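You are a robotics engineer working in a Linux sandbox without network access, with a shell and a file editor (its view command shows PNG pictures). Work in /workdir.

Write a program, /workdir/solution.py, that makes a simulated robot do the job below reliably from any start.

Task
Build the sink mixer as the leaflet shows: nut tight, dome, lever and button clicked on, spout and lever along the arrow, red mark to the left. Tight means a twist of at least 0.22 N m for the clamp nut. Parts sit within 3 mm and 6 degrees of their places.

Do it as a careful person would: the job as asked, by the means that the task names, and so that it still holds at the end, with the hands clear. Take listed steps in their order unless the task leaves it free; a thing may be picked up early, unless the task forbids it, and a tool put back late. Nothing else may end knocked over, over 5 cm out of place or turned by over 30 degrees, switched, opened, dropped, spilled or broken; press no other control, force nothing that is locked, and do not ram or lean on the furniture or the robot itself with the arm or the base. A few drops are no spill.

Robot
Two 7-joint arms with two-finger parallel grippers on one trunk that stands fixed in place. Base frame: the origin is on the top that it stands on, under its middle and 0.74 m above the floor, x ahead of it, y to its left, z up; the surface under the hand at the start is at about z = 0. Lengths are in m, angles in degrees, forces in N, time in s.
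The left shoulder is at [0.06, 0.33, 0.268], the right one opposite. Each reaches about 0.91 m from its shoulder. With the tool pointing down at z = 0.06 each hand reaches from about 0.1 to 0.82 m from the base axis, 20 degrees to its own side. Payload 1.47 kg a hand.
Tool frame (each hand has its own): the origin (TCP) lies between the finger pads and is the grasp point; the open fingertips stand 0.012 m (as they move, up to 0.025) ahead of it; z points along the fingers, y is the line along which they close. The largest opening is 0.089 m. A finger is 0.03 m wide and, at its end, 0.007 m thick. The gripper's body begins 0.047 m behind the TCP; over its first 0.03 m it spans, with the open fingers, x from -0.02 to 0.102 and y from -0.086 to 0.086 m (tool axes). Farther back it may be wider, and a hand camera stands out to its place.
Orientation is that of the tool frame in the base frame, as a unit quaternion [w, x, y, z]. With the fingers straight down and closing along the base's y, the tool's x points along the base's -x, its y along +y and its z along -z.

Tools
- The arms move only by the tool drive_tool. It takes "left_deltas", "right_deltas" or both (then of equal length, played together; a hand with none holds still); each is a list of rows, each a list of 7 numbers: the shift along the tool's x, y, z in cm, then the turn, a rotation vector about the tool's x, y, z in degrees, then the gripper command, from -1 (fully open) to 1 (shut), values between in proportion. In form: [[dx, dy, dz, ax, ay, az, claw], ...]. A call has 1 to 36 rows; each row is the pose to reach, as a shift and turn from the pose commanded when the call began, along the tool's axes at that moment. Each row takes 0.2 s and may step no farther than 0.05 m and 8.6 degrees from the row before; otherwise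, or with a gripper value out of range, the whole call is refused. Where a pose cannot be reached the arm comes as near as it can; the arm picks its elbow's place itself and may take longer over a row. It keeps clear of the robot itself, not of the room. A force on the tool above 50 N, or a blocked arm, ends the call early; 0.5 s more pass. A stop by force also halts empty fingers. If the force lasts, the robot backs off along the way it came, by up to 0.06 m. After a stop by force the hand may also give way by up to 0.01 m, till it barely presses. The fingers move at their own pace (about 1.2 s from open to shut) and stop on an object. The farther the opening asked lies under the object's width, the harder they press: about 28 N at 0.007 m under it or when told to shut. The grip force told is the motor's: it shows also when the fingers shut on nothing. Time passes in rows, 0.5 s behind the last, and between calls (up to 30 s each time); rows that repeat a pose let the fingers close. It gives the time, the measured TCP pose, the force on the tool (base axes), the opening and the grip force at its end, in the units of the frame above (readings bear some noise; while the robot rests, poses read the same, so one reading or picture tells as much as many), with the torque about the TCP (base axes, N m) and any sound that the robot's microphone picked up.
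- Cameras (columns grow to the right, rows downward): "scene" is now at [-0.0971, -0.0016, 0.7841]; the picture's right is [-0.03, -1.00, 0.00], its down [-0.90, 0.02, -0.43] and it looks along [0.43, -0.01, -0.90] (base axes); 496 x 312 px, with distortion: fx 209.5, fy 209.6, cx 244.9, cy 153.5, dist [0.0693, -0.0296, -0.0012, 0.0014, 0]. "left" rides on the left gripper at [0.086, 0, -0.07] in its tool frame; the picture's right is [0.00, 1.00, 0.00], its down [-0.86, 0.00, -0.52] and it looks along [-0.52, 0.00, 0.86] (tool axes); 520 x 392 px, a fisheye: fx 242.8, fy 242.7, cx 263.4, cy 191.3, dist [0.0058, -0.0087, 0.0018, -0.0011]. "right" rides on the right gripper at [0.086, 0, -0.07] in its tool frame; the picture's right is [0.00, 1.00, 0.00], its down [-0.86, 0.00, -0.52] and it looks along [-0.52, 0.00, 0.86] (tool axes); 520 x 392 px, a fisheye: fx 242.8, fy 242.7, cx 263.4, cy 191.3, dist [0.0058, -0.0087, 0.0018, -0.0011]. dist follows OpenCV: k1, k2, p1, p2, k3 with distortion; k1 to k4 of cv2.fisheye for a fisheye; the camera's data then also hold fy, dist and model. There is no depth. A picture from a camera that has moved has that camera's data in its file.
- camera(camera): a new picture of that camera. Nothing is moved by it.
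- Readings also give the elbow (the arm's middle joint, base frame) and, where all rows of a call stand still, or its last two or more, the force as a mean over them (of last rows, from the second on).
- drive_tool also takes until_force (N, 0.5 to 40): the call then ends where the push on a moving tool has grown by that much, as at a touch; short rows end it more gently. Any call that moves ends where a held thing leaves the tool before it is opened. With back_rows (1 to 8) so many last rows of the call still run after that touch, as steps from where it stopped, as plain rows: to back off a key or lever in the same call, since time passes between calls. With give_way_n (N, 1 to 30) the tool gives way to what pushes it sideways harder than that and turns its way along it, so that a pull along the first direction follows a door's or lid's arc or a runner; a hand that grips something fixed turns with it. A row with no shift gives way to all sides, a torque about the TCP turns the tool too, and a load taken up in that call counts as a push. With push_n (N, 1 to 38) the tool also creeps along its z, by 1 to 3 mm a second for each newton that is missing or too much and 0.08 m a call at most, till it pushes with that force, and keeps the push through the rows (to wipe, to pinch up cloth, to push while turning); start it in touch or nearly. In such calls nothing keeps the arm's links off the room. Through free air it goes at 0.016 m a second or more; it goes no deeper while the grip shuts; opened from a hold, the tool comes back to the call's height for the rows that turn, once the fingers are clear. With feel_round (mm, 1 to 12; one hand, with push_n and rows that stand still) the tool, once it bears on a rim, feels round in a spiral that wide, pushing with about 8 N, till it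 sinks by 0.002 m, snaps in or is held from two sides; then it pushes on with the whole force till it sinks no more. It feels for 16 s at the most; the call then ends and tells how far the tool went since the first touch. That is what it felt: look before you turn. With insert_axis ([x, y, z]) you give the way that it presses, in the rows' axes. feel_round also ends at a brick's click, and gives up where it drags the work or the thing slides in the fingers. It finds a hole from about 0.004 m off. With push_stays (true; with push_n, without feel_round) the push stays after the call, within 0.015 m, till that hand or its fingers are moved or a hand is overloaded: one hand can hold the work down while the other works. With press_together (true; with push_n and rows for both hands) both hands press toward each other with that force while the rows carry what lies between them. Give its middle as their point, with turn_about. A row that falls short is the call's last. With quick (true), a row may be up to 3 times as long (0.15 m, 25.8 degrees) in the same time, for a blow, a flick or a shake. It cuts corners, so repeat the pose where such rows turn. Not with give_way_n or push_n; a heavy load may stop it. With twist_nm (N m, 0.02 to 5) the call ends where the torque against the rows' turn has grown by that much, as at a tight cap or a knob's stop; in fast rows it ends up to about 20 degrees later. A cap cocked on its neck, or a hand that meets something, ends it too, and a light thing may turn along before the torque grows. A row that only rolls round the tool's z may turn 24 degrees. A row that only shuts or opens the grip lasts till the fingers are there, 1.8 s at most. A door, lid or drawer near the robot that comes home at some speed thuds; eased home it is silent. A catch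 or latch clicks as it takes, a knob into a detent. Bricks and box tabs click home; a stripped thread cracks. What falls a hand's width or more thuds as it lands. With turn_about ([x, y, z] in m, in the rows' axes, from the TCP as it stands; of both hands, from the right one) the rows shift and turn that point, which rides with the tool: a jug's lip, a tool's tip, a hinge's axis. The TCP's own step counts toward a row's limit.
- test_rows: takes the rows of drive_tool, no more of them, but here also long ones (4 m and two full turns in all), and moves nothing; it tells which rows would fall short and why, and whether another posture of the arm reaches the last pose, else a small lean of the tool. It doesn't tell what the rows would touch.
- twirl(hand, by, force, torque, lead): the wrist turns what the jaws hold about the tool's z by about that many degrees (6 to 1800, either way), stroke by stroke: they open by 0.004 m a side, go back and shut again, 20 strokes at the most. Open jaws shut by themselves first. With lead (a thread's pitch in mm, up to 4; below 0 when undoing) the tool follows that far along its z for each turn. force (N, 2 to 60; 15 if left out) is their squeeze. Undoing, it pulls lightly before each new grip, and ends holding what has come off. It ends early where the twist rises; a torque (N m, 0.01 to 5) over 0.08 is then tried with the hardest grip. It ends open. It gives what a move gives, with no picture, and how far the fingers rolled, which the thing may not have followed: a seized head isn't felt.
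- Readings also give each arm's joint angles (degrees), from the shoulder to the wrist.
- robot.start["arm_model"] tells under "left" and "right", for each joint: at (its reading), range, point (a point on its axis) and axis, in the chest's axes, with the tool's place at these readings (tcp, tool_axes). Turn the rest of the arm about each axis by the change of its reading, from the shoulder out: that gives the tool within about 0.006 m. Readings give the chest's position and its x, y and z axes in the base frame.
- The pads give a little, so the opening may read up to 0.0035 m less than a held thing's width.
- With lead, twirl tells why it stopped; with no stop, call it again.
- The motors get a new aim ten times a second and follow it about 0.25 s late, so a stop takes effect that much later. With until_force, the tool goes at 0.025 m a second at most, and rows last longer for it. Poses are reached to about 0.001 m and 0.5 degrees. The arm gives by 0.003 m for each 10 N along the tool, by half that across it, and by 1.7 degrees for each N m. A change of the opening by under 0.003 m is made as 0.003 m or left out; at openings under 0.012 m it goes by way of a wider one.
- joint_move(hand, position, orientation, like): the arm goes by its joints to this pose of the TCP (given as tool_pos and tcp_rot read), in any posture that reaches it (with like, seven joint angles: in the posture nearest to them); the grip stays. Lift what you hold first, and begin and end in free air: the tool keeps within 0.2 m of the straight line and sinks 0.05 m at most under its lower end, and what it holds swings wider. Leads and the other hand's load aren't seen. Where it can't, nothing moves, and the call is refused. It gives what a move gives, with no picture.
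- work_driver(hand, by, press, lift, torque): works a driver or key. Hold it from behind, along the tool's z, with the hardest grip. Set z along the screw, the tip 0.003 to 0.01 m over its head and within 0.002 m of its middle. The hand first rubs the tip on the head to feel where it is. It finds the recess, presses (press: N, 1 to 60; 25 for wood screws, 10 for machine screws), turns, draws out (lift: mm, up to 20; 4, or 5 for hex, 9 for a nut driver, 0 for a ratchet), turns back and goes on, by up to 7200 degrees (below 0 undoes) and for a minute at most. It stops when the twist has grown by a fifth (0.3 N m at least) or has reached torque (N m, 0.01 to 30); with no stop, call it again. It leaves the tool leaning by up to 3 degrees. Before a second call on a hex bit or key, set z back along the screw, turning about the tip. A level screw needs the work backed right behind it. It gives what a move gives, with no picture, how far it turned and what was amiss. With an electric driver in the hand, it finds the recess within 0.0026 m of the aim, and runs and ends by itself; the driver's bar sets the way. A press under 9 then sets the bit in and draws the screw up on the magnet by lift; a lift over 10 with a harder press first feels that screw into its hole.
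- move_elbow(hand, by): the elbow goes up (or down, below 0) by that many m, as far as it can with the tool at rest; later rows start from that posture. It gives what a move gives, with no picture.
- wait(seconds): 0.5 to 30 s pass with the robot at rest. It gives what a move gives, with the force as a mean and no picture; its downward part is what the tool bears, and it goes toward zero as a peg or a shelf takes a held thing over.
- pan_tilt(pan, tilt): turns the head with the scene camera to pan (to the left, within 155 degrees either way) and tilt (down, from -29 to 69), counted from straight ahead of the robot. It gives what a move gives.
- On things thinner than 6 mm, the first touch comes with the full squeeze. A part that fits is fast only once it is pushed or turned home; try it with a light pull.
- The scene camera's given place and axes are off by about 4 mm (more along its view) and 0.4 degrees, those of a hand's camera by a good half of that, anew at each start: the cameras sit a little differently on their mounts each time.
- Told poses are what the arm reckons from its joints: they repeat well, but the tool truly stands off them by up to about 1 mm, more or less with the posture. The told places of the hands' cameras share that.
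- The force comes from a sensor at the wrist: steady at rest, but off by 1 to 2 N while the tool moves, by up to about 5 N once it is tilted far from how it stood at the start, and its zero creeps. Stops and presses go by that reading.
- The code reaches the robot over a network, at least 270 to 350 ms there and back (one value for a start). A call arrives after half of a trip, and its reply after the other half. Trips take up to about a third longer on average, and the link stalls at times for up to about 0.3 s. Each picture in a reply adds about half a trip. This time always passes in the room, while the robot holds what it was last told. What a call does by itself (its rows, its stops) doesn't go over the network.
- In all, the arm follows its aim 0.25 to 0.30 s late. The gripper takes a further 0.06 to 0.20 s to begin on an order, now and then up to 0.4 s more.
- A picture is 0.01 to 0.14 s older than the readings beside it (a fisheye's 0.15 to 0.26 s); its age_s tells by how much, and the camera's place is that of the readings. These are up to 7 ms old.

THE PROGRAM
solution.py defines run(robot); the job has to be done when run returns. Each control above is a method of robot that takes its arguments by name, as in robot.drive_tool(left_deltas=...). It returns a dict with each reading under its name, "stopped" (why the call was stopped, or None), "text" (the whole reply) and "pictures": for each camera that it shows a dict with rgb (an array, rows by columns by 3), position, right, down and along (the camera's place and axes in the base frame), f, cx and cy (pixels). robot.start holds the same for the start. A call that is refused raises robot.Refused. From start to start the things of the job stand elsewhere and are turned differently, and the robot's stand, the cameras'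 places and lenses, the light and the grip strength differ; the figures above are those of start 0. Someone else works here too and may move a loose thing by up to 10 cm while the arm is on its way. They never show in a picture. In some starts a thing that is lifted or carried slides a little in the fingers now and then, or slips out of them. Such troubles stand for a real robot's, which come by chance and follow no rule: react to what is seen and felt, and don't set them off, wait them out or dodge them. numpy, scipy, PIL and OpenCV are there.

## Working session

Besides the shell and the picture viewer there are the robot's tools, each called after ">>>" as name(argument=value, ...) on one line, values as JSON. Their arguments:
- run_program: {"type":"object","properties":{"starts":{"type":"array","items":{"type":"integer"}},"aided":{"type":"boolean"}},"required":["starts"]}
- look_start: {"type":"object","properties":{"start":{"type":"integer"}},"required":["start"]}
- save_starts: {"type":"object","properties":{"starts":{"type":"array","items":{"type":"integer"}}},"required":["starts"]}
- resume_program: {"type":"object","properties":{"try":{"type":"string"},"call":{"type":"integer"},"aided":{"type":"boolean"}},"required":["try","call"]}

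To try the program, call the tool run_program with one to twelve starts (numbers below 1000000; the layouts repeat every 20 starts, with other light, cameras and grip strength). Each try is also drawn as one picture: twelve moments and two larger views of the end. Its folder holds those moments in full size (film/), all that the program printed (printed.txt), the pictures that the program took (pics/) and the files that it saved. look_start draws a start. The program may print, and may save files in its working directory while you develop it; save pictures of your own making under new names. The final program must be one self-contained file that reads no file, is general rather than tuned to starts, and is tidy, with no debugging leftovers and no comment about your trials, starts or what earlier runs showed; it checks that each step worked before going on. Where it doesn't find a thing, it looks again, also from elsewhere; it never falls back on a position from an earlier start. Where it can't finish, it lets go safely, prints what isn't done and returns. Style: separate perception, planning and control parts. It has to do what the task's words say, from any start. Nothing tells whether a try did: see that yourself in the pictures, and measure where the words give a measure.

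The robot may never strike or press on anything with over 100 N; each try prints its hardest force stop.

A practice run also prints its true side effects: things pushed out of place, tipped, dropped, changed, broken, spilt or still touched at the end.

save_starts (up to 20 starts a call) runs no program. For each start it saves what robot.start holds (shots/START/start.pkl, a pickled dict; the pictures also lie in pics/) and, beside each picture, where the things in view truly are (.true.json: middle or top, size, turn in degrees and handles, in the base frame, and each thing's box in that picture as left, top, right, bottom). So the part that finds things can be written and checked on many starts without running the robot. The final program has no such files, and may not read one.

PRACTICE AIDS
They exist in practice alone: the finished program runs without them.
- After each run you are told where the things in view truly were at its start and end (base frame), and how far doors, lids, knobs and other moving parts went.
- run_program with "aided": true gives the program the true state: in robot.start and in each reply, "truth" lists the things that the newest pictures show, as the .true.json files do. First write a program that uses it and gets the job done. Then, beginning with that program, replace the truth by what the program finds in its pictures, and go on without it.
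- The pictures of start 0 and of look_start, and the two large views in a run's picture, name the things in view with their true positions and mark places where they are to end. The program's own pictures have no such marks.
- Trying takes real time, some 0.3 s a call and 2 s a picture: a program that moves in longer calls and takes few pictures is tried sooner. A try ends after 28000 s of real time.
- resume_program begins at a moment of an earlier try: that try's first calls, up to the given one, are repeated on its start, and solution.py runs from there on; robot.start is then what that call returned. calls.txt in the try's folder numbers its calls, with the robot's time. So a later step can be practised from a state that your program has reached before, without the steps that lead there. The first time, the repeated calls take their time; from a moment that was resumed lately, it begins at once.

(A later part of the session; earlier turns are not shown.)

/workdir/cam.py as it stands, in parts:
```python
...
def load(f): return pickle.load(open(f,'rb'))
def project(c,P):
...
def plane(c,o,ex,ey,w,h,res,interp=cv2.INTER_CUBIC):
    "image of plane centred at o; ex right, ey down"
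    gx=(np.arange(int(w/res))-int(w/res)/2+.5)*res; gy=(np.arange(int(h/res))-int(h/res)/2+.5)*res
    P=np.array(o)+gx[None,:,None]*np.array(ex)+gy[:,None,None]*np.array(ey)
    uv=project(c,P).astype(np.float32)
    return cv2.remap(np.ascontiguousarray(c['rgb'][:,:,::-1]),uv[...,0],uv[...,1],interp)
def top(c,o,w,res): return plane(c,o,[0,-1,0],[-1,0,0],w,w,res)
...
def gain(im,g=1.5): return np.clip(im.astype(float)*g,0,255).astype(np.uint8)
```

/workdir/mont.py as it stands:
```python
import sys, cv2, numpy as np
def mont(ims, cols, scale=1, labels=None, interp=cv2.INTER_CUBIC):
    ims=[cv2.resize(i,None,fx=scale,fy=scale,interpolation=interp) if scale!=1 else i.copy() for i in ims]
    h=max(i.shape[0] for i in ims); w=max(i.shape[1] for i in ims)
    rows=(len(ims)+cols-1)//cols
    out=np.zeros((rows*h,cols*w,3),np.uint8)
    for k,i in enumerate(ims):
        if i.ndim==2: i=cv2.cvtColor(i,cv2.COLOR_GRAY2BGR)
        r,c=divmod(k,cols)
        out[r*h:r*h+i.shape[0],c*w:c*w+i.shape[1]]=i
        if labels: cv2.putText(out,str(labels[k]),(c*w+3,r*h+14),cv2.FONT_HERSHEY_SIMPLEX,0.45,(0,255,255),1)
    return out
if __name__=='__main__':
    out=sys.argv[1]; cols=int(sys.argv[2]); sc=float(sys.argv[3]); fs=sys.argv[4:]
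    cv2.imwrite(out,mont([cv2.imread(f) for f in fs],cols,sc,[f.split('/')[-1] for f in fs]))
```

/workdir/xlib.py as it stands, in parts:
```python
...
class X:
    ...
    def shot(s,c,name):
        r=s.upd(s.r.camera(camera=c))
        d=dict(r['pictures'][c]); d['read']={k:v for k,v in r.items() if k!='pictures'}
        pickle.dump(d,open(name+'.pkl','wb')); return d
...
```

View /workdir/v/m.png

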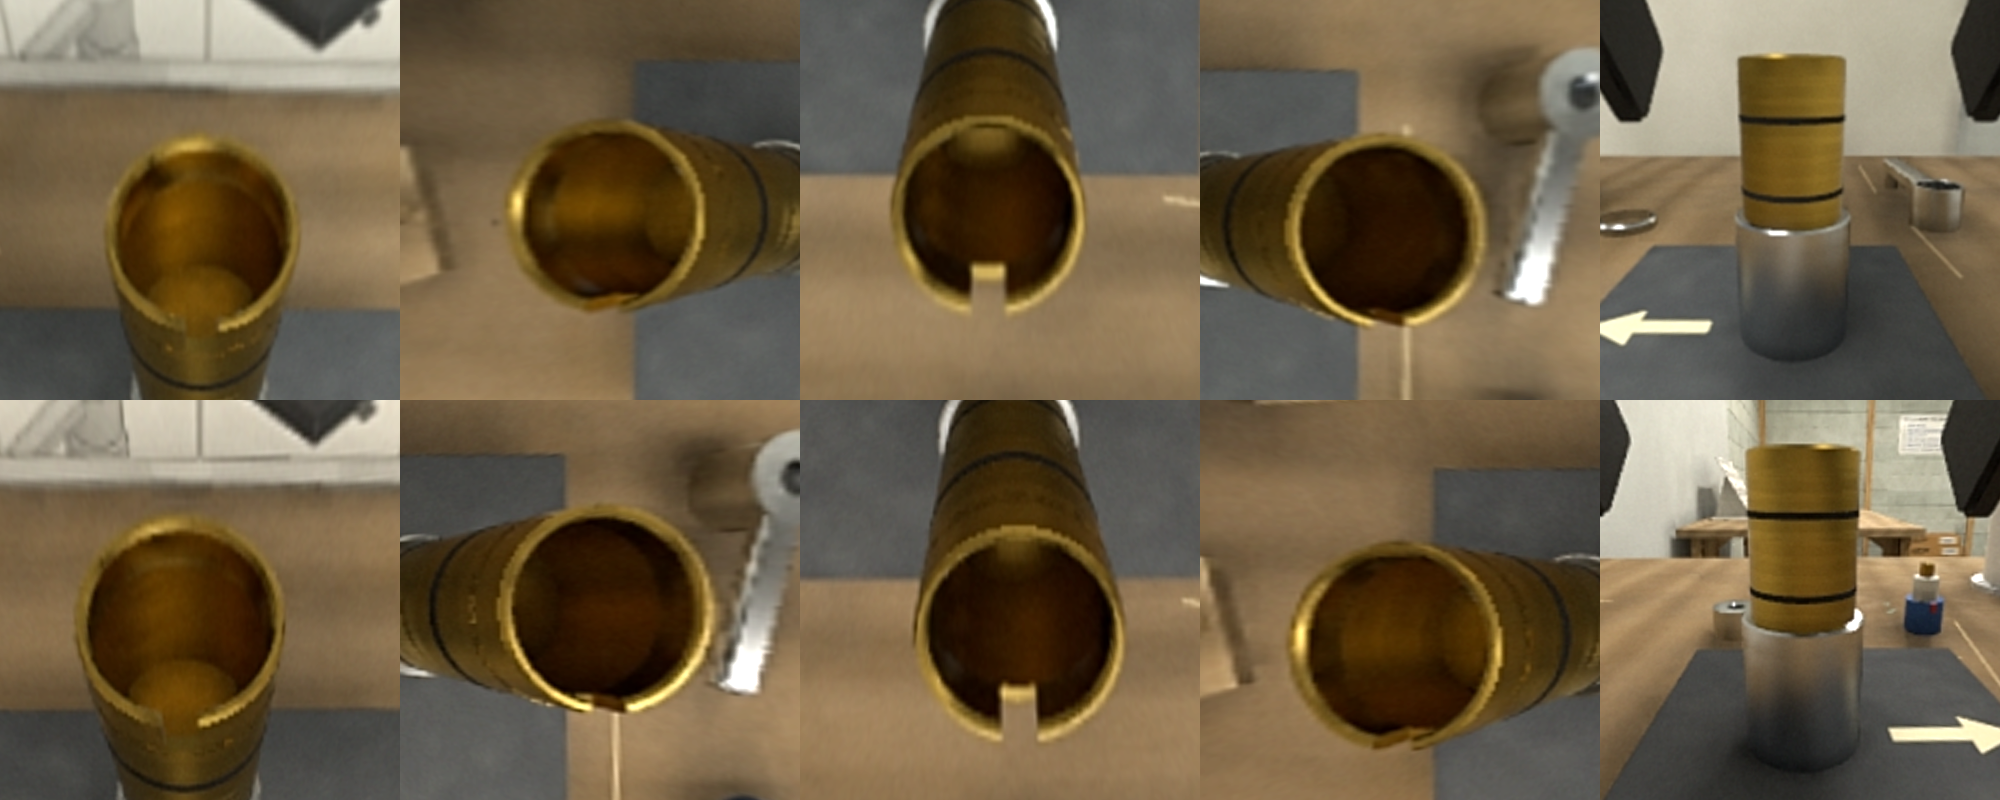

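```bash
cd /workdir; cat >> cam.py <<'E'
def grid(im,res,step=0.01):
    im=im.copy(); H,W=im.shape[:2]; ov=im.copy()
    for k in range(-40,41):
        x=int(round(W/2-.5+k*step/res)); y=int(round(H/2-.5+k*step/res))
        col=(0,0,255) if k%5==0 else (0,200,0)
        cv2.line(ov,(x,0),(x,H),col,1); cv2.line(ov,(0,y),(W,y),col,1)
    return cv2.addWeighted(im,0.7,ov,0.3,0)
E
python3 - <<'E'
from cam import *
from mont import mont
ims=[]
for f in ['003_start0/body1','006_start0/left01','006_start0/left11']:
    c=load(f'runs/{f}.pkl')
    ims.append(grid(top(c,[0.36,0.05,0.03],0.26,0.0004),0.0004))
cv2.imwrite('v/m.png',mont(ims,3,1))
E
```

```text
(no output)
```

View /workdir/v/m.png

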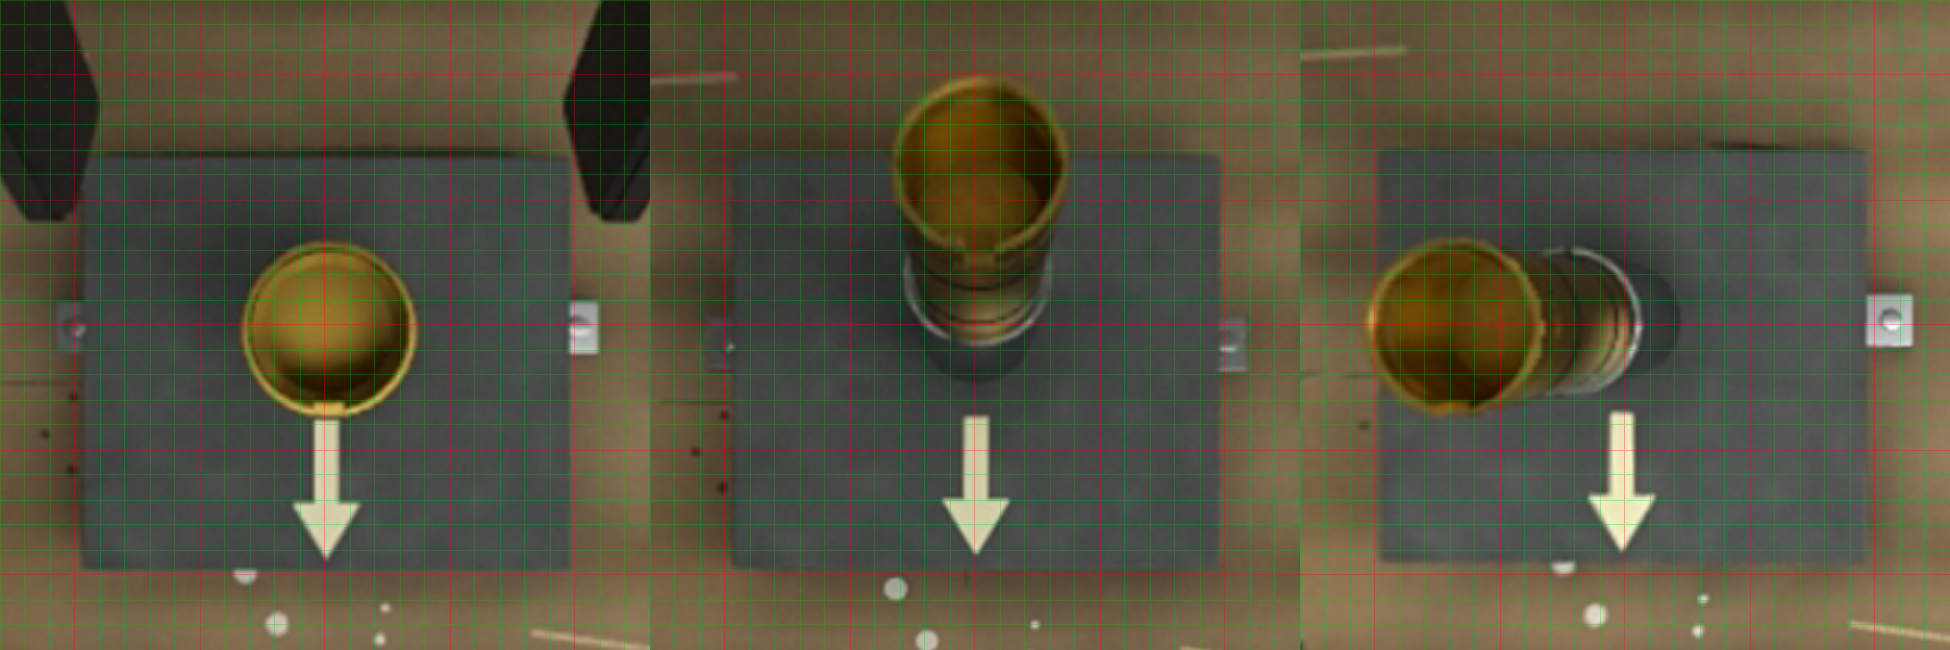

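```bash
cd /workdir; cat > edge.py <<'E'
import numpy as np, cv2
from scipy.spatial.transform import Rotation as Rot
from scipy.optimize import least_squares
from cam import *
def corrected(c,d):
    "d: shift (mm) in camera axes, turn (deg) in camera axes"
    A=np.stack([c['right'],c['down'],c['along']],1); A=Rot.from_matrix(A).as_matrix()
    o=dict(c); o['position']=np.array(c['position'])+A@np.array(d[:3])*1e-3
    B=A@Rot.from_rotvec(np.radians(d[3:])).as_matrix()
    o['right'],o['down'],o['along']=B.T
    return o
def circle(c,r,n=72,a0=0,a1=360):
    a=np.radians(a0+(np.arange(n)+.5)*(a1-a0)/n)
    return np.array(c)+r*np.c_[np.cos(a),np.sin(a),0*a], np.c_[-np.sin(a),np.cos(a),0*a]
def seg(a,b,n,m=0.1):
    a=np.array(a,float);b=np.array(b,float); t=np.linspace(m,1-m,n)[:,None]
    return a+t*(b-a), np.tile((b-a)/np.linalg.norm(b-a),(n,1))
def measure(c,P,T,reach,kind='edge',img=None):
    uv=project(c,P); t=project(c,P+T*1e-4)-uv; t/=np.linalg.norm(t,axis=1)[:,None]; n=np.c_[-t[:,1],t[:,0]]
    s=np.arange(-reach-2,reach+2.01,0.25)
    if img is None: img=c['rgb'].astype(np.float32)
    prof=0
    for o in (-1,0,1):
        g=(uv[:,None]+s[None,:,None]*n[:,None]+o*t[:,None]).astype(np.float32)
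        prof=prof+cv2.remap(img,g[...,0],g[...,1],cv2.INTER_CUBIC)/3
    from scipy.ndimage import gaussian_filter1d as G
    if kind=='edge': e=np.linalg.norm(G(prof,2,axis=1,order=1),axis=2)*4
    elif kind=='dark': e=G(prof.mean(2),4,axis=1,order=2)*16
    elif kind=='bright': e=-G(prof.mean(2),4,axis=1,order=2)*16
    e=e[:,7:-7]; s=s[7:-7]
    k=np.argmax(e[:,1:-1],1)+1; i=np.arange(len(k)); a,b,d=e[i,k-1],e[i,k],e[i,k+1]
    ok=(b>=a)&(b>=d)&(b>0); off=s[k]+0.25*0.5*(a-d)/np.minimum(a-2*b+d,-1e-9)
    H,W=img.shape[:2]
    ok&=(uv[:,0]>8)&(uv[:,0]<W-8)&(uv[:,1]>8)&(uv[:,1]<H-8)
    return uv+np.where(ok,off,0)[:,None]*n,n,np.where(ok,b,0)
def gripmask(uv):
    u,v=uv[:,0],uv[:,1]
    return (np.hypot(u-263,v-191)<255)&(v<335)&~((v>215)&((np.abs(u-263)>62)))
E
cat > bundle.py <<'E'
from edge import *
from mont import mont
views=[(i,load(f'runs/006_start0/{h}{k}{j}.pkl')) for i,h in enumerate(['left','right']) for k in range(4) for j in range(2)]
views+=[(0,load('runs/006_start0/leftside.pkl')),(1,load('runs/006_start0/rightside.pkl')),(0,load('runs/003_start0/body1.pkl'))]
names=['x','y','yaw','a0','a1','a2','aw','ah','pf','pb','pw','rr','rz','o1','o2','oR','pz']
g0=dict(x=360,y=50,yaw=0,a0=37,a1=72,a2=96,aw=5,ah=14,pf=100,pb=70,pw=100,rr=18.8,rz=145.6,o1=121,o2=89,oR=20.2,pz=30)
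def model(g,c,pos0):
    R=Rot.from_euler('z',g['yaw'],degrees=True).as_matrix(); z=g['pz']
    L=[]
    for s in (1,-1):
        L+=[(*seg([-g['a0'],s*g['aw'],z],[-g['a1'],s*g['aw'],z],12),'edge'),(*seg([-g['a1'],s*g['ah'],z],[-g['a2'],0,z],12,.15),'edge'),(*seg([-g['a1'],s*g['aw'],z],[-g['a1'],s*g['ah'],z],3,.35),'edge')]
        P,T=seg([-g['pf'],s*g['pw'],z],[g['pb'],s*g['pw'],z],24)
        if s*pos0[1]<100: L+=[(P,T,'edge')]
    L+=[(*seg([-g['a0'],-g['aw'],z],[-g['a0'],g['aw'],z],3,.35),'edge')]
    if pos0[0]>-100: L+=[(*seg([-g['pf'],-g['pw'],z],[-g['pf'],g['pw'],z],24),'edge')]
    if pos0[0]<70: L+=[(*seg([g['pb'],-g['pw'],z],[g['pb'],g['pw'],z],24),'edge')]
    a=np.degrees(np.arctan2(pos0[1],pos0[0]))
    if pos0[2]>190: L+=[(*circle([0,0,g['rz']],g['rr'],60),'bright')]
    if np.hypot(*pos0[:2])>50:
        for o in ('o1','o2'): L+=[(*circle([0,0,g[o]],g['oR'],20,a-55,a+55),'dark')]
    return [((P@R.T+[g['x'],g['y'],0])*1e-3,T@R.T,k) for P,T,k in L]
p=np.r_[[g0[n] for n in names],0,0,3,0,0,0, 4,0,-3,0,0,0].astype(float)
nG=len(names)
def unpack(p): return dict(zip(names,p[:nG])),p[nG:].reshape(2,6)
pos0=[(np.array(c['position'])-[.36,.05,0])*1e3 for _,c in views]
p00=p.copy()
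for it,reach in enumerate([7,7,5,4,3,2,2,1.5]):
    g,D=unpack(p); M=[]
    for (i,c),q in zip(views,pos0):
        cc=corrected(c,D[i]); m=[]
        for P,T,k in model(g,cc,q):
            uv,n,w=measure(cc,P,T,reach,k); w=np.minimum(w/(10 if k=='edge' else 4),1)*gripmask(uv)
            m.append(np.c_[uv,n,w])
        M.append(np.concatenate(m))
    def res(p,per=False):
        g,D=unpack(p); out=[]
        for (i,c),q,m in zip(views,pos0,M):
            cc=corrected(c,D[i]); P=np.concatenate([x[0] for x in model(g,cc,q)])
            out.append(((project(cc,P)-m[:,:2])*m[:,2:4]).sum(1)*m[:,4])
        if per: return out
        pr=(p-p00)*np.r_[[0.01,0.01,0.01]+[1.0 if it<3 else 0.02]*(nG-4),5,[.02,.02,.02,.5,.5,.5]*2]
        return np.concatenate(out+[pr])
    r=least_squares(res,p,loss='cauchy',f_scale=max(reach/5,0.3),max_nfev=15); p=r.x
    print(reach,np.median(np.abs(r.fun[r.fun!=0])).round(3))
g,D=unpack(p); print({k:round(float(v),2) for k,v in g.items()}); print(D.round(2))
print([np.median(np.abs(o[o!=0])).round(2).item() for o in res(p,True)])
np.save('D0.npy',D)
E
python3 bundle.py
```

```text
7 0.597
7 0.506
5 0.46
4 0.425
3 0.399
2 0.353
2 0.348
1.5 0.318
{'x': 359.83, 'y': 50.3, 'yaw': -0.64, 'a0': 37.84, 'a1': 71.46, 'a2': 94.62, 'aw': 4.85, 'ah': 14.09, 'pf': 99.33, 'pb': 69.22, 'pw': 99.42, 'rr': 19.41, 'rz': 144.25, 'o1': 124.35, 'o2': 81.63, 'oR': 20.77, 'pz': 30.02}
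[[ 1.57  0.1  -6.02 -0.24 -0.01  0.07]
 [-1.75  0.07  2.51 -0.28 -0.63  0.93]]
[0.43, 0.41, 0.23, 0.34, 0.47, 0.44, 0.44, 0.32, 0.24, 0.27, 0.34, 0.33, 0.3, 0.37, 0.32, 0.34, 0.22, 0.51, 0.27]
```

```bash
cd /workdir; cat >> bundle.py <<'E'
def overlay(cc,Ps,ctr,half=70,sc=4,col=(0,255,0)):
    u,v=np.round(project(cc,np.array(ctr))).astype(int)
    im=cv2.copyMakeBorder(np.ascontiguousarray(cc['rgb'][:,:,::-1]),200,200,200,200,cv2.BORDER_CONSTANT)[v+200-half:v+200+half,u+200-half:u+200+half]
    im=gain(cv2.resize(im,None,fx=sc,fy=sc,interpolation=cv2.INTER_CUBIC),1.3)
    for q in project(cc,Ps):
        cv2.circle(im,tuple(np.round(((q-[u-half,v-half]+.5)*sc-.5)*16).astype(int).tolist()),16,col,-1,cv2.LINE_AA,4)
    return im
ims=[]
for k in [0,1,2,3,8,9,16,17]:
    i,c=views[k]; cc=corrected(c,D[i]); P=np.concatenate([x[0] for x in model(g,cc,pos0[k])])
    ims.append(overlay(cc,P,[.35,.05,.09],120,2))
cv2.imwrite('v/m.png',mont(ims,4))
for i,c in views[:16]:
    A=np.stack([c['right'],c['down'],c['along']],1); print(c['position'],c['along'],c['age_s'])
E
python3 bundle.py | tail -16
```

```text
[0.2798 0.0509 0.2305] [ 5.164e-01  3.000e-04 -8.564e-01] 0.221
[0.2794 0.0514 0.285 ] [ 0.5203 -0.0034 -0.854 ] 0.211
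[ 0.3649 -0.0354  0.2306] [-4.000e-04  5.207e-01 -8.538e-01] 0.22
[ 0.3657 -0.0348  0.2853] [-0.001   0.5179 -0.8555] 0.203
[0.4503 0.0508 0.2307] [-0.5175  0.0021 -0.8556] 0.213
[0.4513 0.0506 0.2853] [-0.5176  0.0018 -0.8556] 0.206
[0.3645 0.1367 0.2305] [ 0.0023 -0.5197 -0.8544] 0.229
[0.3659 0.1373 0.2853] [-0.0028 -0.5192 -0.8547] 0.205
[0.2792 0.0498 0.2304] [ 5.138e-01  1.000e-04 -8.579e-01] 0.194
[0.2787 0.0508 0.2848] [ 5.198e-01  2.000e-04 -8.543e-01] 0.201
[0.3644 0.1357 0.2303] [ 0.0013 -0.5201 -0.8541] 0.193
[0.3658 0.1357 0.285 ] [-0.0038 -0.5136 -0.858 ] 0.197
[0.4507 0.051  0.2306] [-0.5178 -0.0024 -0.8554] 0.196
[0.4505 0.0497 0.2851] [-0.5176 -0.0026 -0.8556] 0.202
[ 0.3654 -0.035   0.2299] [ 0.0019  0.519  -0.8548] 0.195
[ 0.3651 -0.0357  0.2853] [ 0.0018  0.5188 -0.8549] 0.195
```

View /workdir/v/m.png

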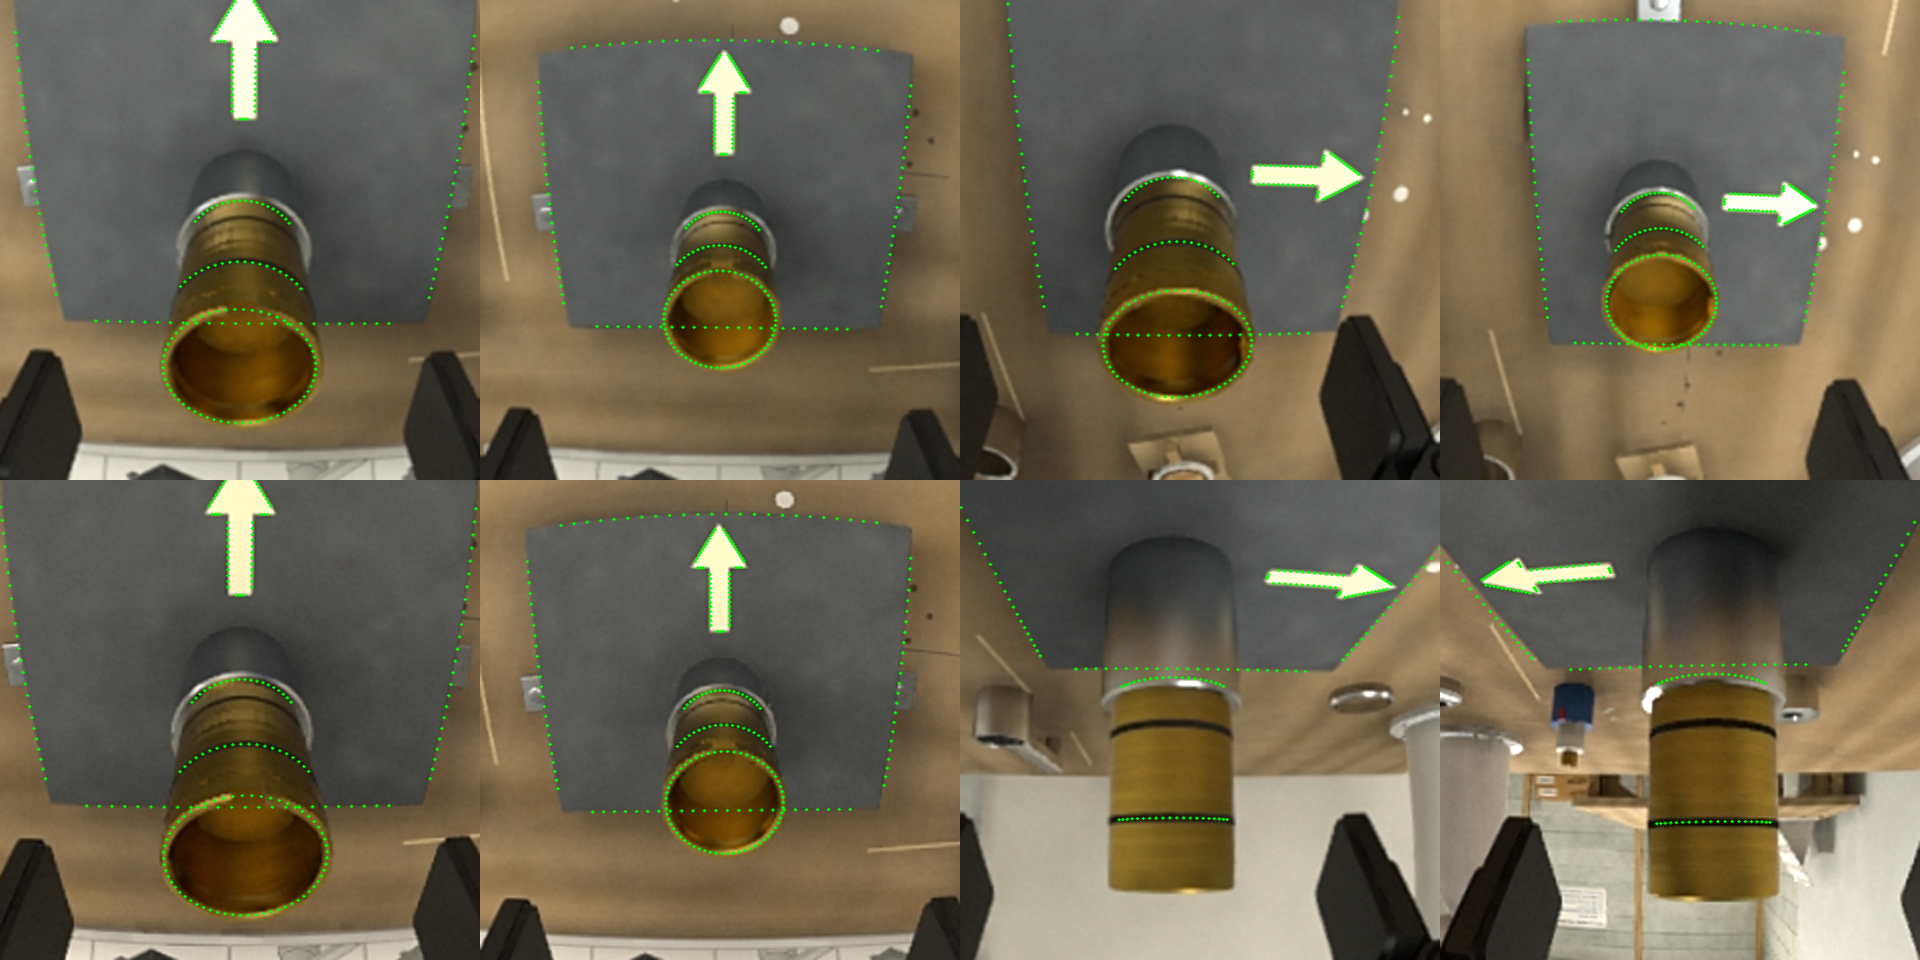

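```bash
cd /workdir; sed -i 's/o1=121,o2=89/o1=124,o2=94.5/; s/rr=18.8,rz=145.6/rr=19.3,rz=144.8/; s/0,0,3,0,0,0, 4,0,-3,0,0,0\]/1.5,0,-6,0,0,0, -1.7,0,2.5,0,-.6,.9]/; s/\[7,7,5,4,3,2,2,1.5\]/[3,3,2,2,1.5]/' bundle.py; python3 - <<'E'
src=open('bundle.py').read().split('def overlay')[0]
exec(src)
# per view residual pose
for (i,c),q,m in zip(views,pos0,M):
    cc=corrected(c,D[i]); P=np.concatenate([x[0] for x in model(g,cc,q)])
    f=lambda d:np.r_[((project(corrected(cc,d),P)-m[:,:2])*m[:,2:4]).sum(1)*m[:,4],d*[.2,.2,.2,1,1,1]]
    r=least_squares(f,np.zeros(6),loss='cauchy',f_scale=0.3)
    print(r.x.round(2),np.median(np.abs(r.fun[r.fun!=0])).round(2))
# intrinsics
def res2(pp):
    g,D=unpack(pp[:-10]); out=[]
    for (i,c),q,m in zip(views,pos0,M):
        cc=corrected(c,D[i]); e=pp[-10:].reshape(2,5)[i]; cc['f']+=e[0]; cc['fy']+=e[0]+e[4]; cc['cx']+=e[1]; cc['cy']+=e[2]; cc['dist']=cc['dist']+np.array([e[3]*.01,0,0,0])
        P=np.concatenate([x[0] for x in model(g,cc,q)])
        out.append(((project(cc,P)-m[:,:2])*m[:,2:4]).sum(1)*m[:,4])
    return np.concatenate(out+[(pp[:-10]-p00)*np.r_[[0.02]*(nG-1),5,[.02]*12],pp[-10:]*.02])
r=least_squares(res2,np.r_[p,np.zeros(10)],loss='cauchy',f_scale=.3)
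g,D=unpack(r.x[:-10]); print({k:round(float(v),2) for k,v in g.items()}); print(D.round(2), r.x[-10:].round(2),np.median(np.abs(r.fun[r.fun!=0])).round(3))
E
```

```text
3 0.371
3 0.385
2 0.358
2 0.349
1.5 0.318
{'x': 359.84, 'y': 50.3, 'yaw': -0.63, 'a0': 37.82, 'a1': 71.42, 'a2': 94.57, 'aw': 4.85, 'ah': 14.08, 'pf': 99.28, 'pb': 69.18, 'pw': 99.36, 'rr': 19.41, 'rz': 144.34, 'o1': 124.4, 'o2': 96.4, 'oR': 20.75, 'pz': 30.1}
[[ 1.5   0.23 -5.93 -0.22  0.01  0.07]
 [-1.8   0.12  2.57 -0.27 -0.63  0.93]]
[0.45, 0.42, 0.23, 0.35, 0.48, 0.45, 0.46, 0.31, 0.22, 0.26, 0.34, 0.35, 0.3, 0.34, 0.36, 0.32, 0.23, 0.45, 0.29]
[ 0.39  0.58  0.45  0.15 -0.38  0.4 ] 0.16
[ 0.26  0.12  0.31  0.08 -0.33  0.4 ] 0.21
[ 0.97 -0.16 -0.32 -0.   -0.28  0.19] 0.16
[ 1.78  0.05 -0.49  0.12 -0.39  0.3 ] 0.19
[ 0.69  0.34  0.62  0.01 -0.05  0.5 ] 0.19
[ 0.79 -0.3   0.96 -0.07 -0.07  0.38] 0.23
[ 0.54 -0.77  0.31 -0.33 -0.15  0.32] 0.3
[-0.14  0.18  0.64 -0.06 -0.13  0.39] 0.14
[-0.13  0.11  0.02  0.02  0.05 -0.15] 0.13
[-0.13  0.16  0.04  0.02  0.18 -0.18] 0.15
[-0.55 -0.13 -1.6  -0.02  0.34 -0.09] 0.14
[-1.44 -0.33 -1.54 -0.02  0.42 -0.16] 0.2
[-0.98 -0.32 -0.4  -0.03  0.19 -0.19] 0.19
[-1.53 -0.96  0.37 -0.14  0.3  -0.22] 0.19
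[-0.86  0.09 -0.07 -0.1   0.22 -0.35] 0.19
[ 0.13  0.06 -0.79 -0.16 -0.02 -0.31] 0.17
[ 1.14 -0.04 -0.29 -0.02 -0.21 -0.07] 0.15
[ 0.96 -0.47 -0.28 -0.12 -0.5  -0.39] 0.14
[-1.35  0.43  0.59  0.19  0.16  0.55] 0.17
{'x': 359.79, 'y': 50.31, 'yaw': -0.52, 'a0': 37.94, 'a1': 71.59, 'a2': 94.77, 'aw': 4.87, 'ah': 14.15, 'pf': 99.51, 'pb': 69.46, 'pw': 99.64, 'rr': 19.51, 'rz': 143.96, 'o1': 124.11, 'o2': 96.18, 'oR': 20.96, 'pz': 30.01}
[[ 0.96 -0.17 -4.45  0.89 -0.72 -0.06]
 [-2.04 -0.44  1.26  0.75 -0.62  0.82]] [-2.09 -3.59 -4.94 -0.17  0.53  0.57 -0.33 -4.76  0.69  0.12] 0.312
```

```bash
cd /workdir; cat > bundle2.py <<'E'
src=open('bundle.py').read().split('def overlay')[0]
exec(src)
from scipy.sparse import lil_matrix
nV=len(views)
def unp(pp):
    g=dict(zip(names,pp[:nG])); return g,pp[nG:].reshape(nV,6)
pp=np.r_[p[:nG],np.concatenate([D[i] for i,c in views])]; pp0=pp.copy()
for reach in [1.5,1.5]:
    g,V=unp(pp); M=[]
    for (i,c),q,d in zip(views,pos0,V):
        cc=corrected(c,d); m=[]
        for P,T,k in model(g,cc,q):
            uv,n,w=measure(cc,P,T,reach,k); w=np.minimum(w/(10 if k=='edge' else 4),1)*gripmask(uv)
            m.append(np.c_[uv,n,w])
        M.append(np.concatenate(m))
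    def res3(pp,per=False):
        g,V=unp(pp); out=[]
        for (i,c),q,m,d in zip(views,pos0,M,V):
            cc=corrected(c,d); P=np.concatenate([x[0] for x in model(g,cc,q)])
            out.append(((project(cc,P)-m[:,:2])*m[:,2:4]).sum(1)*m[:,4])
        if per: return out
        return np.concatenate(out+[(pp-pp0)*0.03,[(g['pw']-100)*30,(g['pz']-30)*30]])
    r=least_squares(res3,pp,loss='cauchy',f_scale=.3,max_nfev=20); pp=r.x
g,V=unp(pp); print({k:round(float(v),2) for k,v in g.items()}); print(V.round(2))
print([np.median(np.abs(o[o!=0])).round(2).item() for o in res3(pp,True)])
E
python3 bundle2.py | tail -22
```

```text
[0.45, 0.42, 0.23, 0.35, 0.48, 0.45, 0.46, 0.31, 0.22, 0.26, 0.34, 0.35, 0.3, 0.34, 0.36, 0.32, 0.23, 0.45, 0.29]
{'x': 359.71, 'y': 50.24, 'yaw': -0.52, 'a0': 38.33, 'a1': 72.17, 'a2': 95.45, 'aw': 4.92, 'ah': 14.18, 'pf': 100.16, 'pb': 69.1, 'pw': 99.99, 'rr': 19.51, 'rz': 145.03, 'o1': 124.64, 'o2': 96.32, 'oR': 20.78, 'pz': 30.0}
[[ 1.7   1.27 -6.85  0.09 -0.33  0.39]
 [ 1.51  1.19 -7.29  0.03 -0.25  0.38]
 [ 2.26  0.37 -7.5  -0.13 -0.12  0.32]
 [ 3.02  0.62 -7.51 -0.07 -0.22  0.32]
 [ 2.42  0.83 -6.76 -0.21 -0.06  0.49]
 [ 2.12  0.2  -6.53 -0.34  0.02  0.32]
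 [ 2.06 -0.24 -6.82 -0.52 -0.21  0.3 ]
 [ 1.51  0.88 -6.64 -0.24 -0.21  0.33]
 [-2.12  0.63  1.23 -0.09 -0.53  0.67]
 [-2.2   1.01  1.02 -0.09 -0.38  0.66]
 [-2.35  0.21 -0.13 -0.25 -0.36  0.64]
 [-3.09  0.15 -0.37 -0.28 -0.29  0.63]
 [-3.02 -0.16  0.79 -0.35 -0.37  0.69]
 [-3.43 -0.69  1.36 -0.49 -0.27  0.6 ]
 [-2.95  0.29  1.04 -0.38 -0.27  0.51]
 [-2.17  0.49  0.59 -0.41 -0.43  0.53]
 [ 2.74  0.09 -7.54 -0.29 -0.17  0.18]
 [-2.07 -0.59  1.14 -0.45 -0.84  0.27]
 [ 0.08  0.93 -6.52  0.13  0.16  0.56]]
[0.16, 0.2, 0.14, 0.21, 0.19, 0.23, 0.26, 0.15, 0.14, 0.15, 0.14, 0.21, 0.21, 0.18, 0.2, 0.19, 0.15, 0.13, 0.16]
```

```bash
cd /workdir; cat > meas.py <<'E'
from edge import *
from mont import mont
DD={'left':[2.0,0.6,-6.7,-0.17,-0.17,0.35],'right':[-2.6,0.25,1.0,-0.3,-0.36,0.6]}
def L(f,h): return corrected(load(f'runs/004_start0/{f}.pkl'),DD[h])
def fitc(c,ctr,r,reach=4,free_z=False):
    p=np.r_[ctr[:2],r]
    for rc in (reach,reach/2,1.5):
        P,T=circle([p[0],p[1],ctr[2]],p[2],90); uv,n,w=measure(c,P,T,rc); w=np.minimum(w/8,1)
        f=lambda q:((project(c,circle([q[0],q[1],ctr[2]],q[2],90)[0])-uv)*n).sum(1)*w
        o=least_squares(f,p,loss='cauchy',f_scale=rc/5,x_scale=1e-3); p=o.x
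    return (p*1e3).round(2),np.median(np.abs(o.fun)).round(2)
if __name__=='__main__':
  ims=[]
  for f,h,ctr,rs in [('slip0','left',[.347,.323,.023],[.025,.0212]),('slip1','left',[.347,.323,.023],[.025,.0212]),('base0','left',[.189,.269,.010],[.029,.025]),('spout0','left',[.5575,.3305,.042],[.025,.0212]),('spout3','left',[.5575,.3305,.042],[.025,.0212]),
    ('lever0','right',[.419,-.1385,.027],[.022,.0083]),('lever1','right',[.419,-.1385,.027],[.022,.0083]),('nut0','right',[.318,-.307,.022],[.013,.025]),('nut1','right',[.318,-.307,.022],[.013]),('button0','right',[.314,-.24,.016],[.0078]),('cart0','right',[.2413,-.1685,.052],[.0125,.015]),('dome0','right',[.119,-.143,.0165],[.013,.024]),('dome1','right',[.119,-.143,.0165],[.013,.024])]:
    c=L(f,h); print(f,[fitc(c,np.array(ctr),r,2) for r in rs])
    ims.append(grid(gain(top(c,ctr,0.07,0.0002),1.2),0.0002,0.005))
  cv2.imwrite('v/m.png',mont(ims,5))
  ims=[]
  for f,h,ctr,w in [('cart2','right',[.2413,-.1685,.033],.09),('nut2','right',[.318,-.307,.011],.07),('dome2','right',[.119,-.143,.008],.07),('lever2','right',[.419,-.1385,.014],.07)]:
    c=L(f,h); d=np.array(ctr)-c['position']; d[2]=0; d/=np.linalg.norm(d)
    ims.append(grid(gain(plane(c,ctr,np.cross(d,[0,0,1]),[0,0,-1],w,w,w/450),1.4),w/450,0.005))
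  c=L('spoutb0','left'); ims.append(grid(gain(plane(c,[.564,.404,.021],[-0.087,-1,0],[0,0,-1],.225,.1,0.0005),1.4),0.0005,0.01))
  c=L('rest2','left'); ims.append(grid(gain(top(c,[.335,.367,.018],.225,0.0005),1.4),0.0005,0.01))
  c=L('spout3','left'); ims.append(grid(gain(top(c,[.564,.404,.042],.225,0.0005),1.4),0.0005,0.01))
  c=L('lever1','right'); ims.append(grid(gain(top(c,[.379,-.15,.027],.18,0.0004),1.4),0.0004,0.01))
  cv2.imwrite('v/m2.png',mont(ims,4))
E
python3 meas.py
```

```text
slip0 [(array([346.84, 324.06,  25.47]), np.float64(0.07)), (array([346.54, 323.64,  21.1 ]), np.float64(0.23))]
slip1 [(array([346.8 , 324.33,  25.47]), np.float64(0.09)), (array([346.2 , 324.  ,  21.05]), np.float64(0.14))]
base0 [(array([189.1 , 270.19,  27.35]), np.float64(0.08)), (array([189.33, 270.29,  24.35]), np.float64(0.07))]
spout0 [(array([557.24, 332.17,  24.97]), np.float64(0.11)), (array([558.24, 330.29,  21.91]), np.float64(0.09))]
spout3 [(array([559.58, 332.39,  25.52]), np.float64(0.07)), (array([558.92, 331.68,  20.9 ]), np.float64(0.15))]
lever0 [(array([ 419.06, -138.81,   21.73]), np.float64(0.11)), (array([ 418.48, -139.4 ,    8.01]), np.float64(0.12))]
lever1 [(array([ 419.17, -138.76,   22.13]), np.float64(0.13)), (array([ 417.68, -138.57,    8.  ]), np.float64(0.12))]
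nut0 [(array([ 318.09, -306.76,   12.74]), np.float64(0.08)), (array([ 318.06, -306.98,   23.66]), np.float64(0.08))]
nut1 [(array([ 318.07, -306.8 ,   12.77]), np.float64(0.07))]
button0 [(array([ 313.55, -239.08,    7.14]), np.float64(0.05))]
cart0 [(array([ 241.25, -167.56,   12.21]), np.float64(0.07)), (array([ 241.25, -167.91,   15.68]), np.float64(0.07))]
dome0 [(array([ 119.  , -142.72,   12.71]), np.float64(0.09)), (array([ 119.13, -142.65,   23.38]), np.float64(0.13))]
dome1 [(array([ 118.71, -142.46,   12.92]), np.float64(0.08)), (array([ 118.8 , -143.93,   23.41]), np.float64(0.13))]
```

View /workdir/v/m.png

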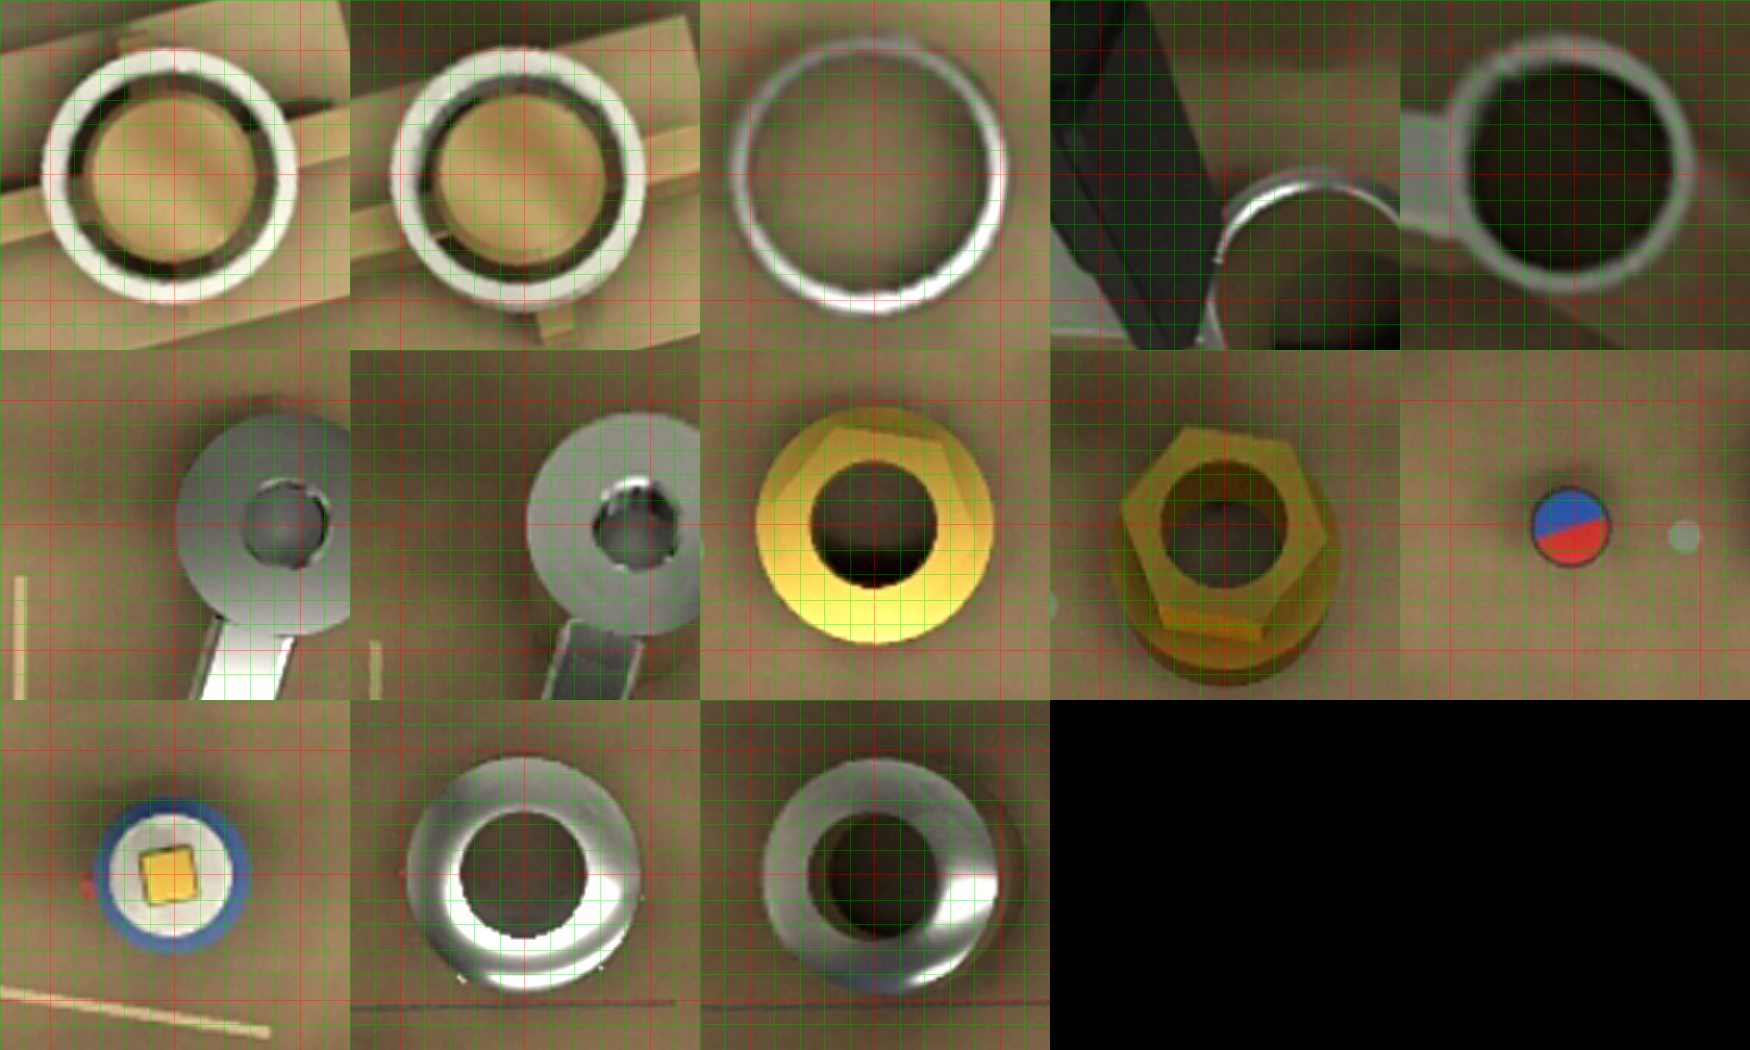

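View /workdir/v/m2.png

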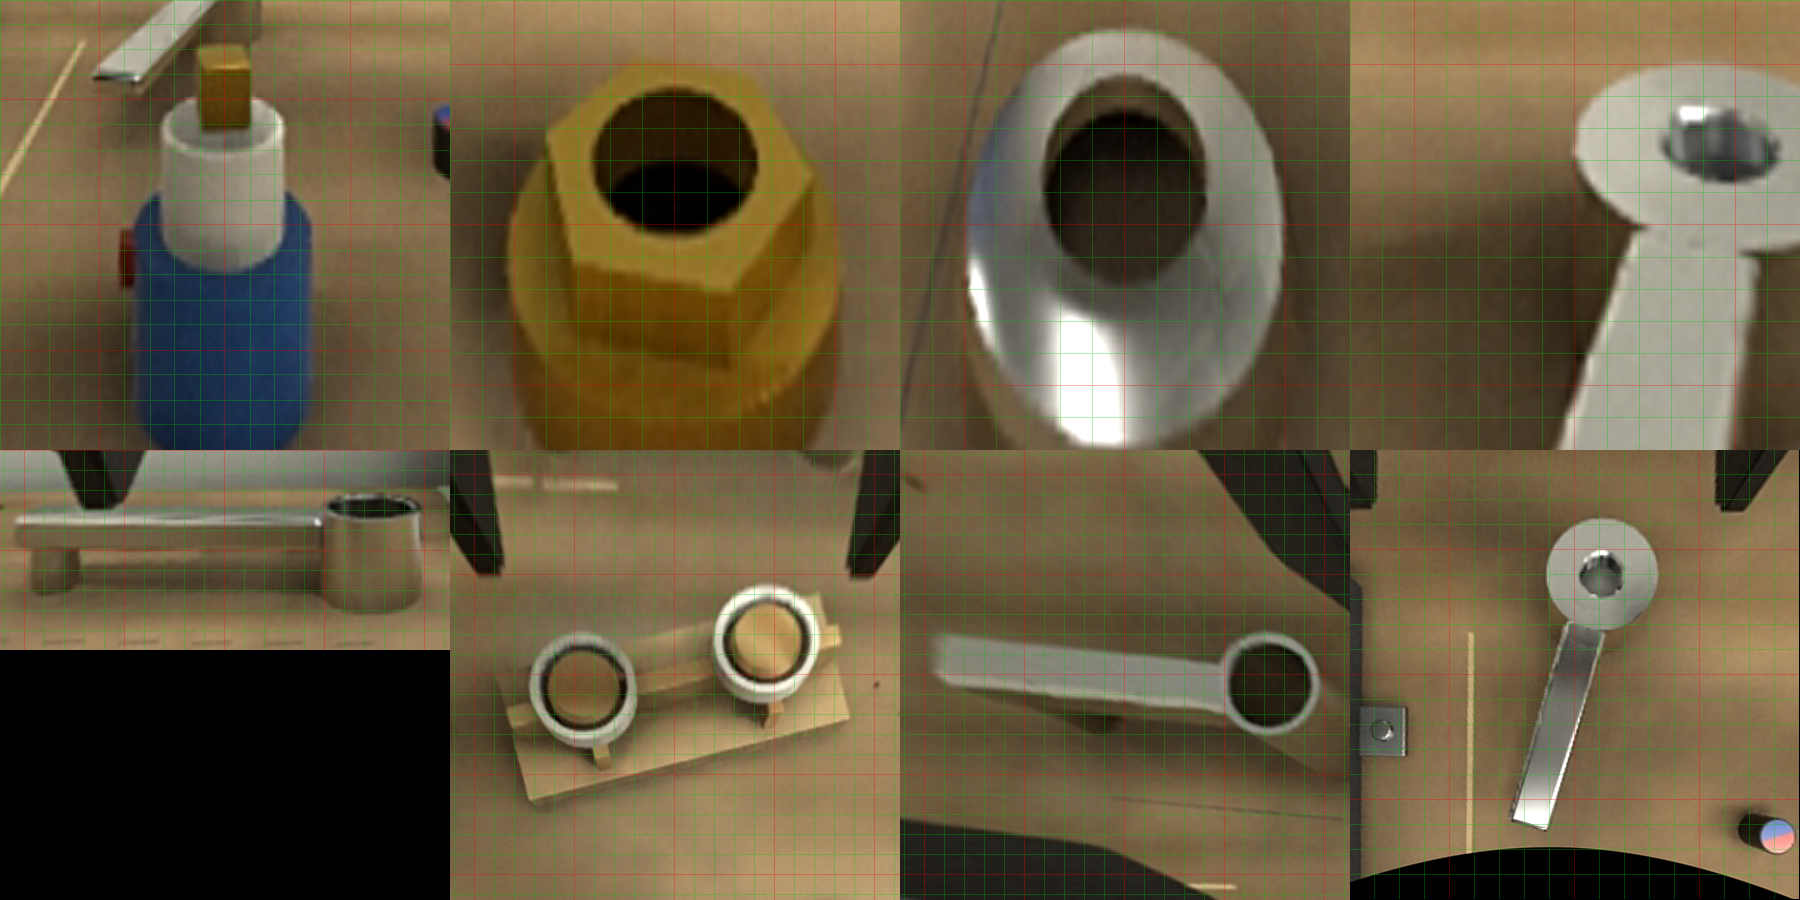

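```bash
cd /workdir; python3 - <<'E'
from meas import *
c=corrected(load('runs/005_start0/post1.pkl'),DD['left'])
a=grid(gain(plane(c,[0,0,0.2],[-1,0,0],[0,0,-1],0.4,0.5,0.0007),1.5),0.0007,0.02)
c=corrected(load('runs/005_start0/post0.pkl'),DD['left'])
b=grid(gain(plane(c,[0.06,0,0.25],[0,1,0],[0,0,-1],0.98,0.7,0.00098),1.5),0.00098,0.02)
cv2.imwrite('v/m.png',np.hstack([a[:714],b[:714]]))
c=load('shots/14/start.pkl')['pictures']['left']
im=cv2.resize(gain(c['rgb'][210:392,40:490,::-1],2),None,fx=4,fy=4,interpolation=cv2.INTER_CUBIC)
for u in range(40,490,20): cv2.putText(im,str(u),((u-40)*4,12),0,0.4,(0,0,255)); cv2.line(im,((u-40)*4+2,12),((u-40)*4+2,22),(0,0,255))
for v in range(220,392,10): cv2.putText(im,str(v),(0,(v-210)*4+6),0,0.4,(0,0,255))
cv2.imwrite('v/m2.png',im)
E
```

```text
(no output)
```

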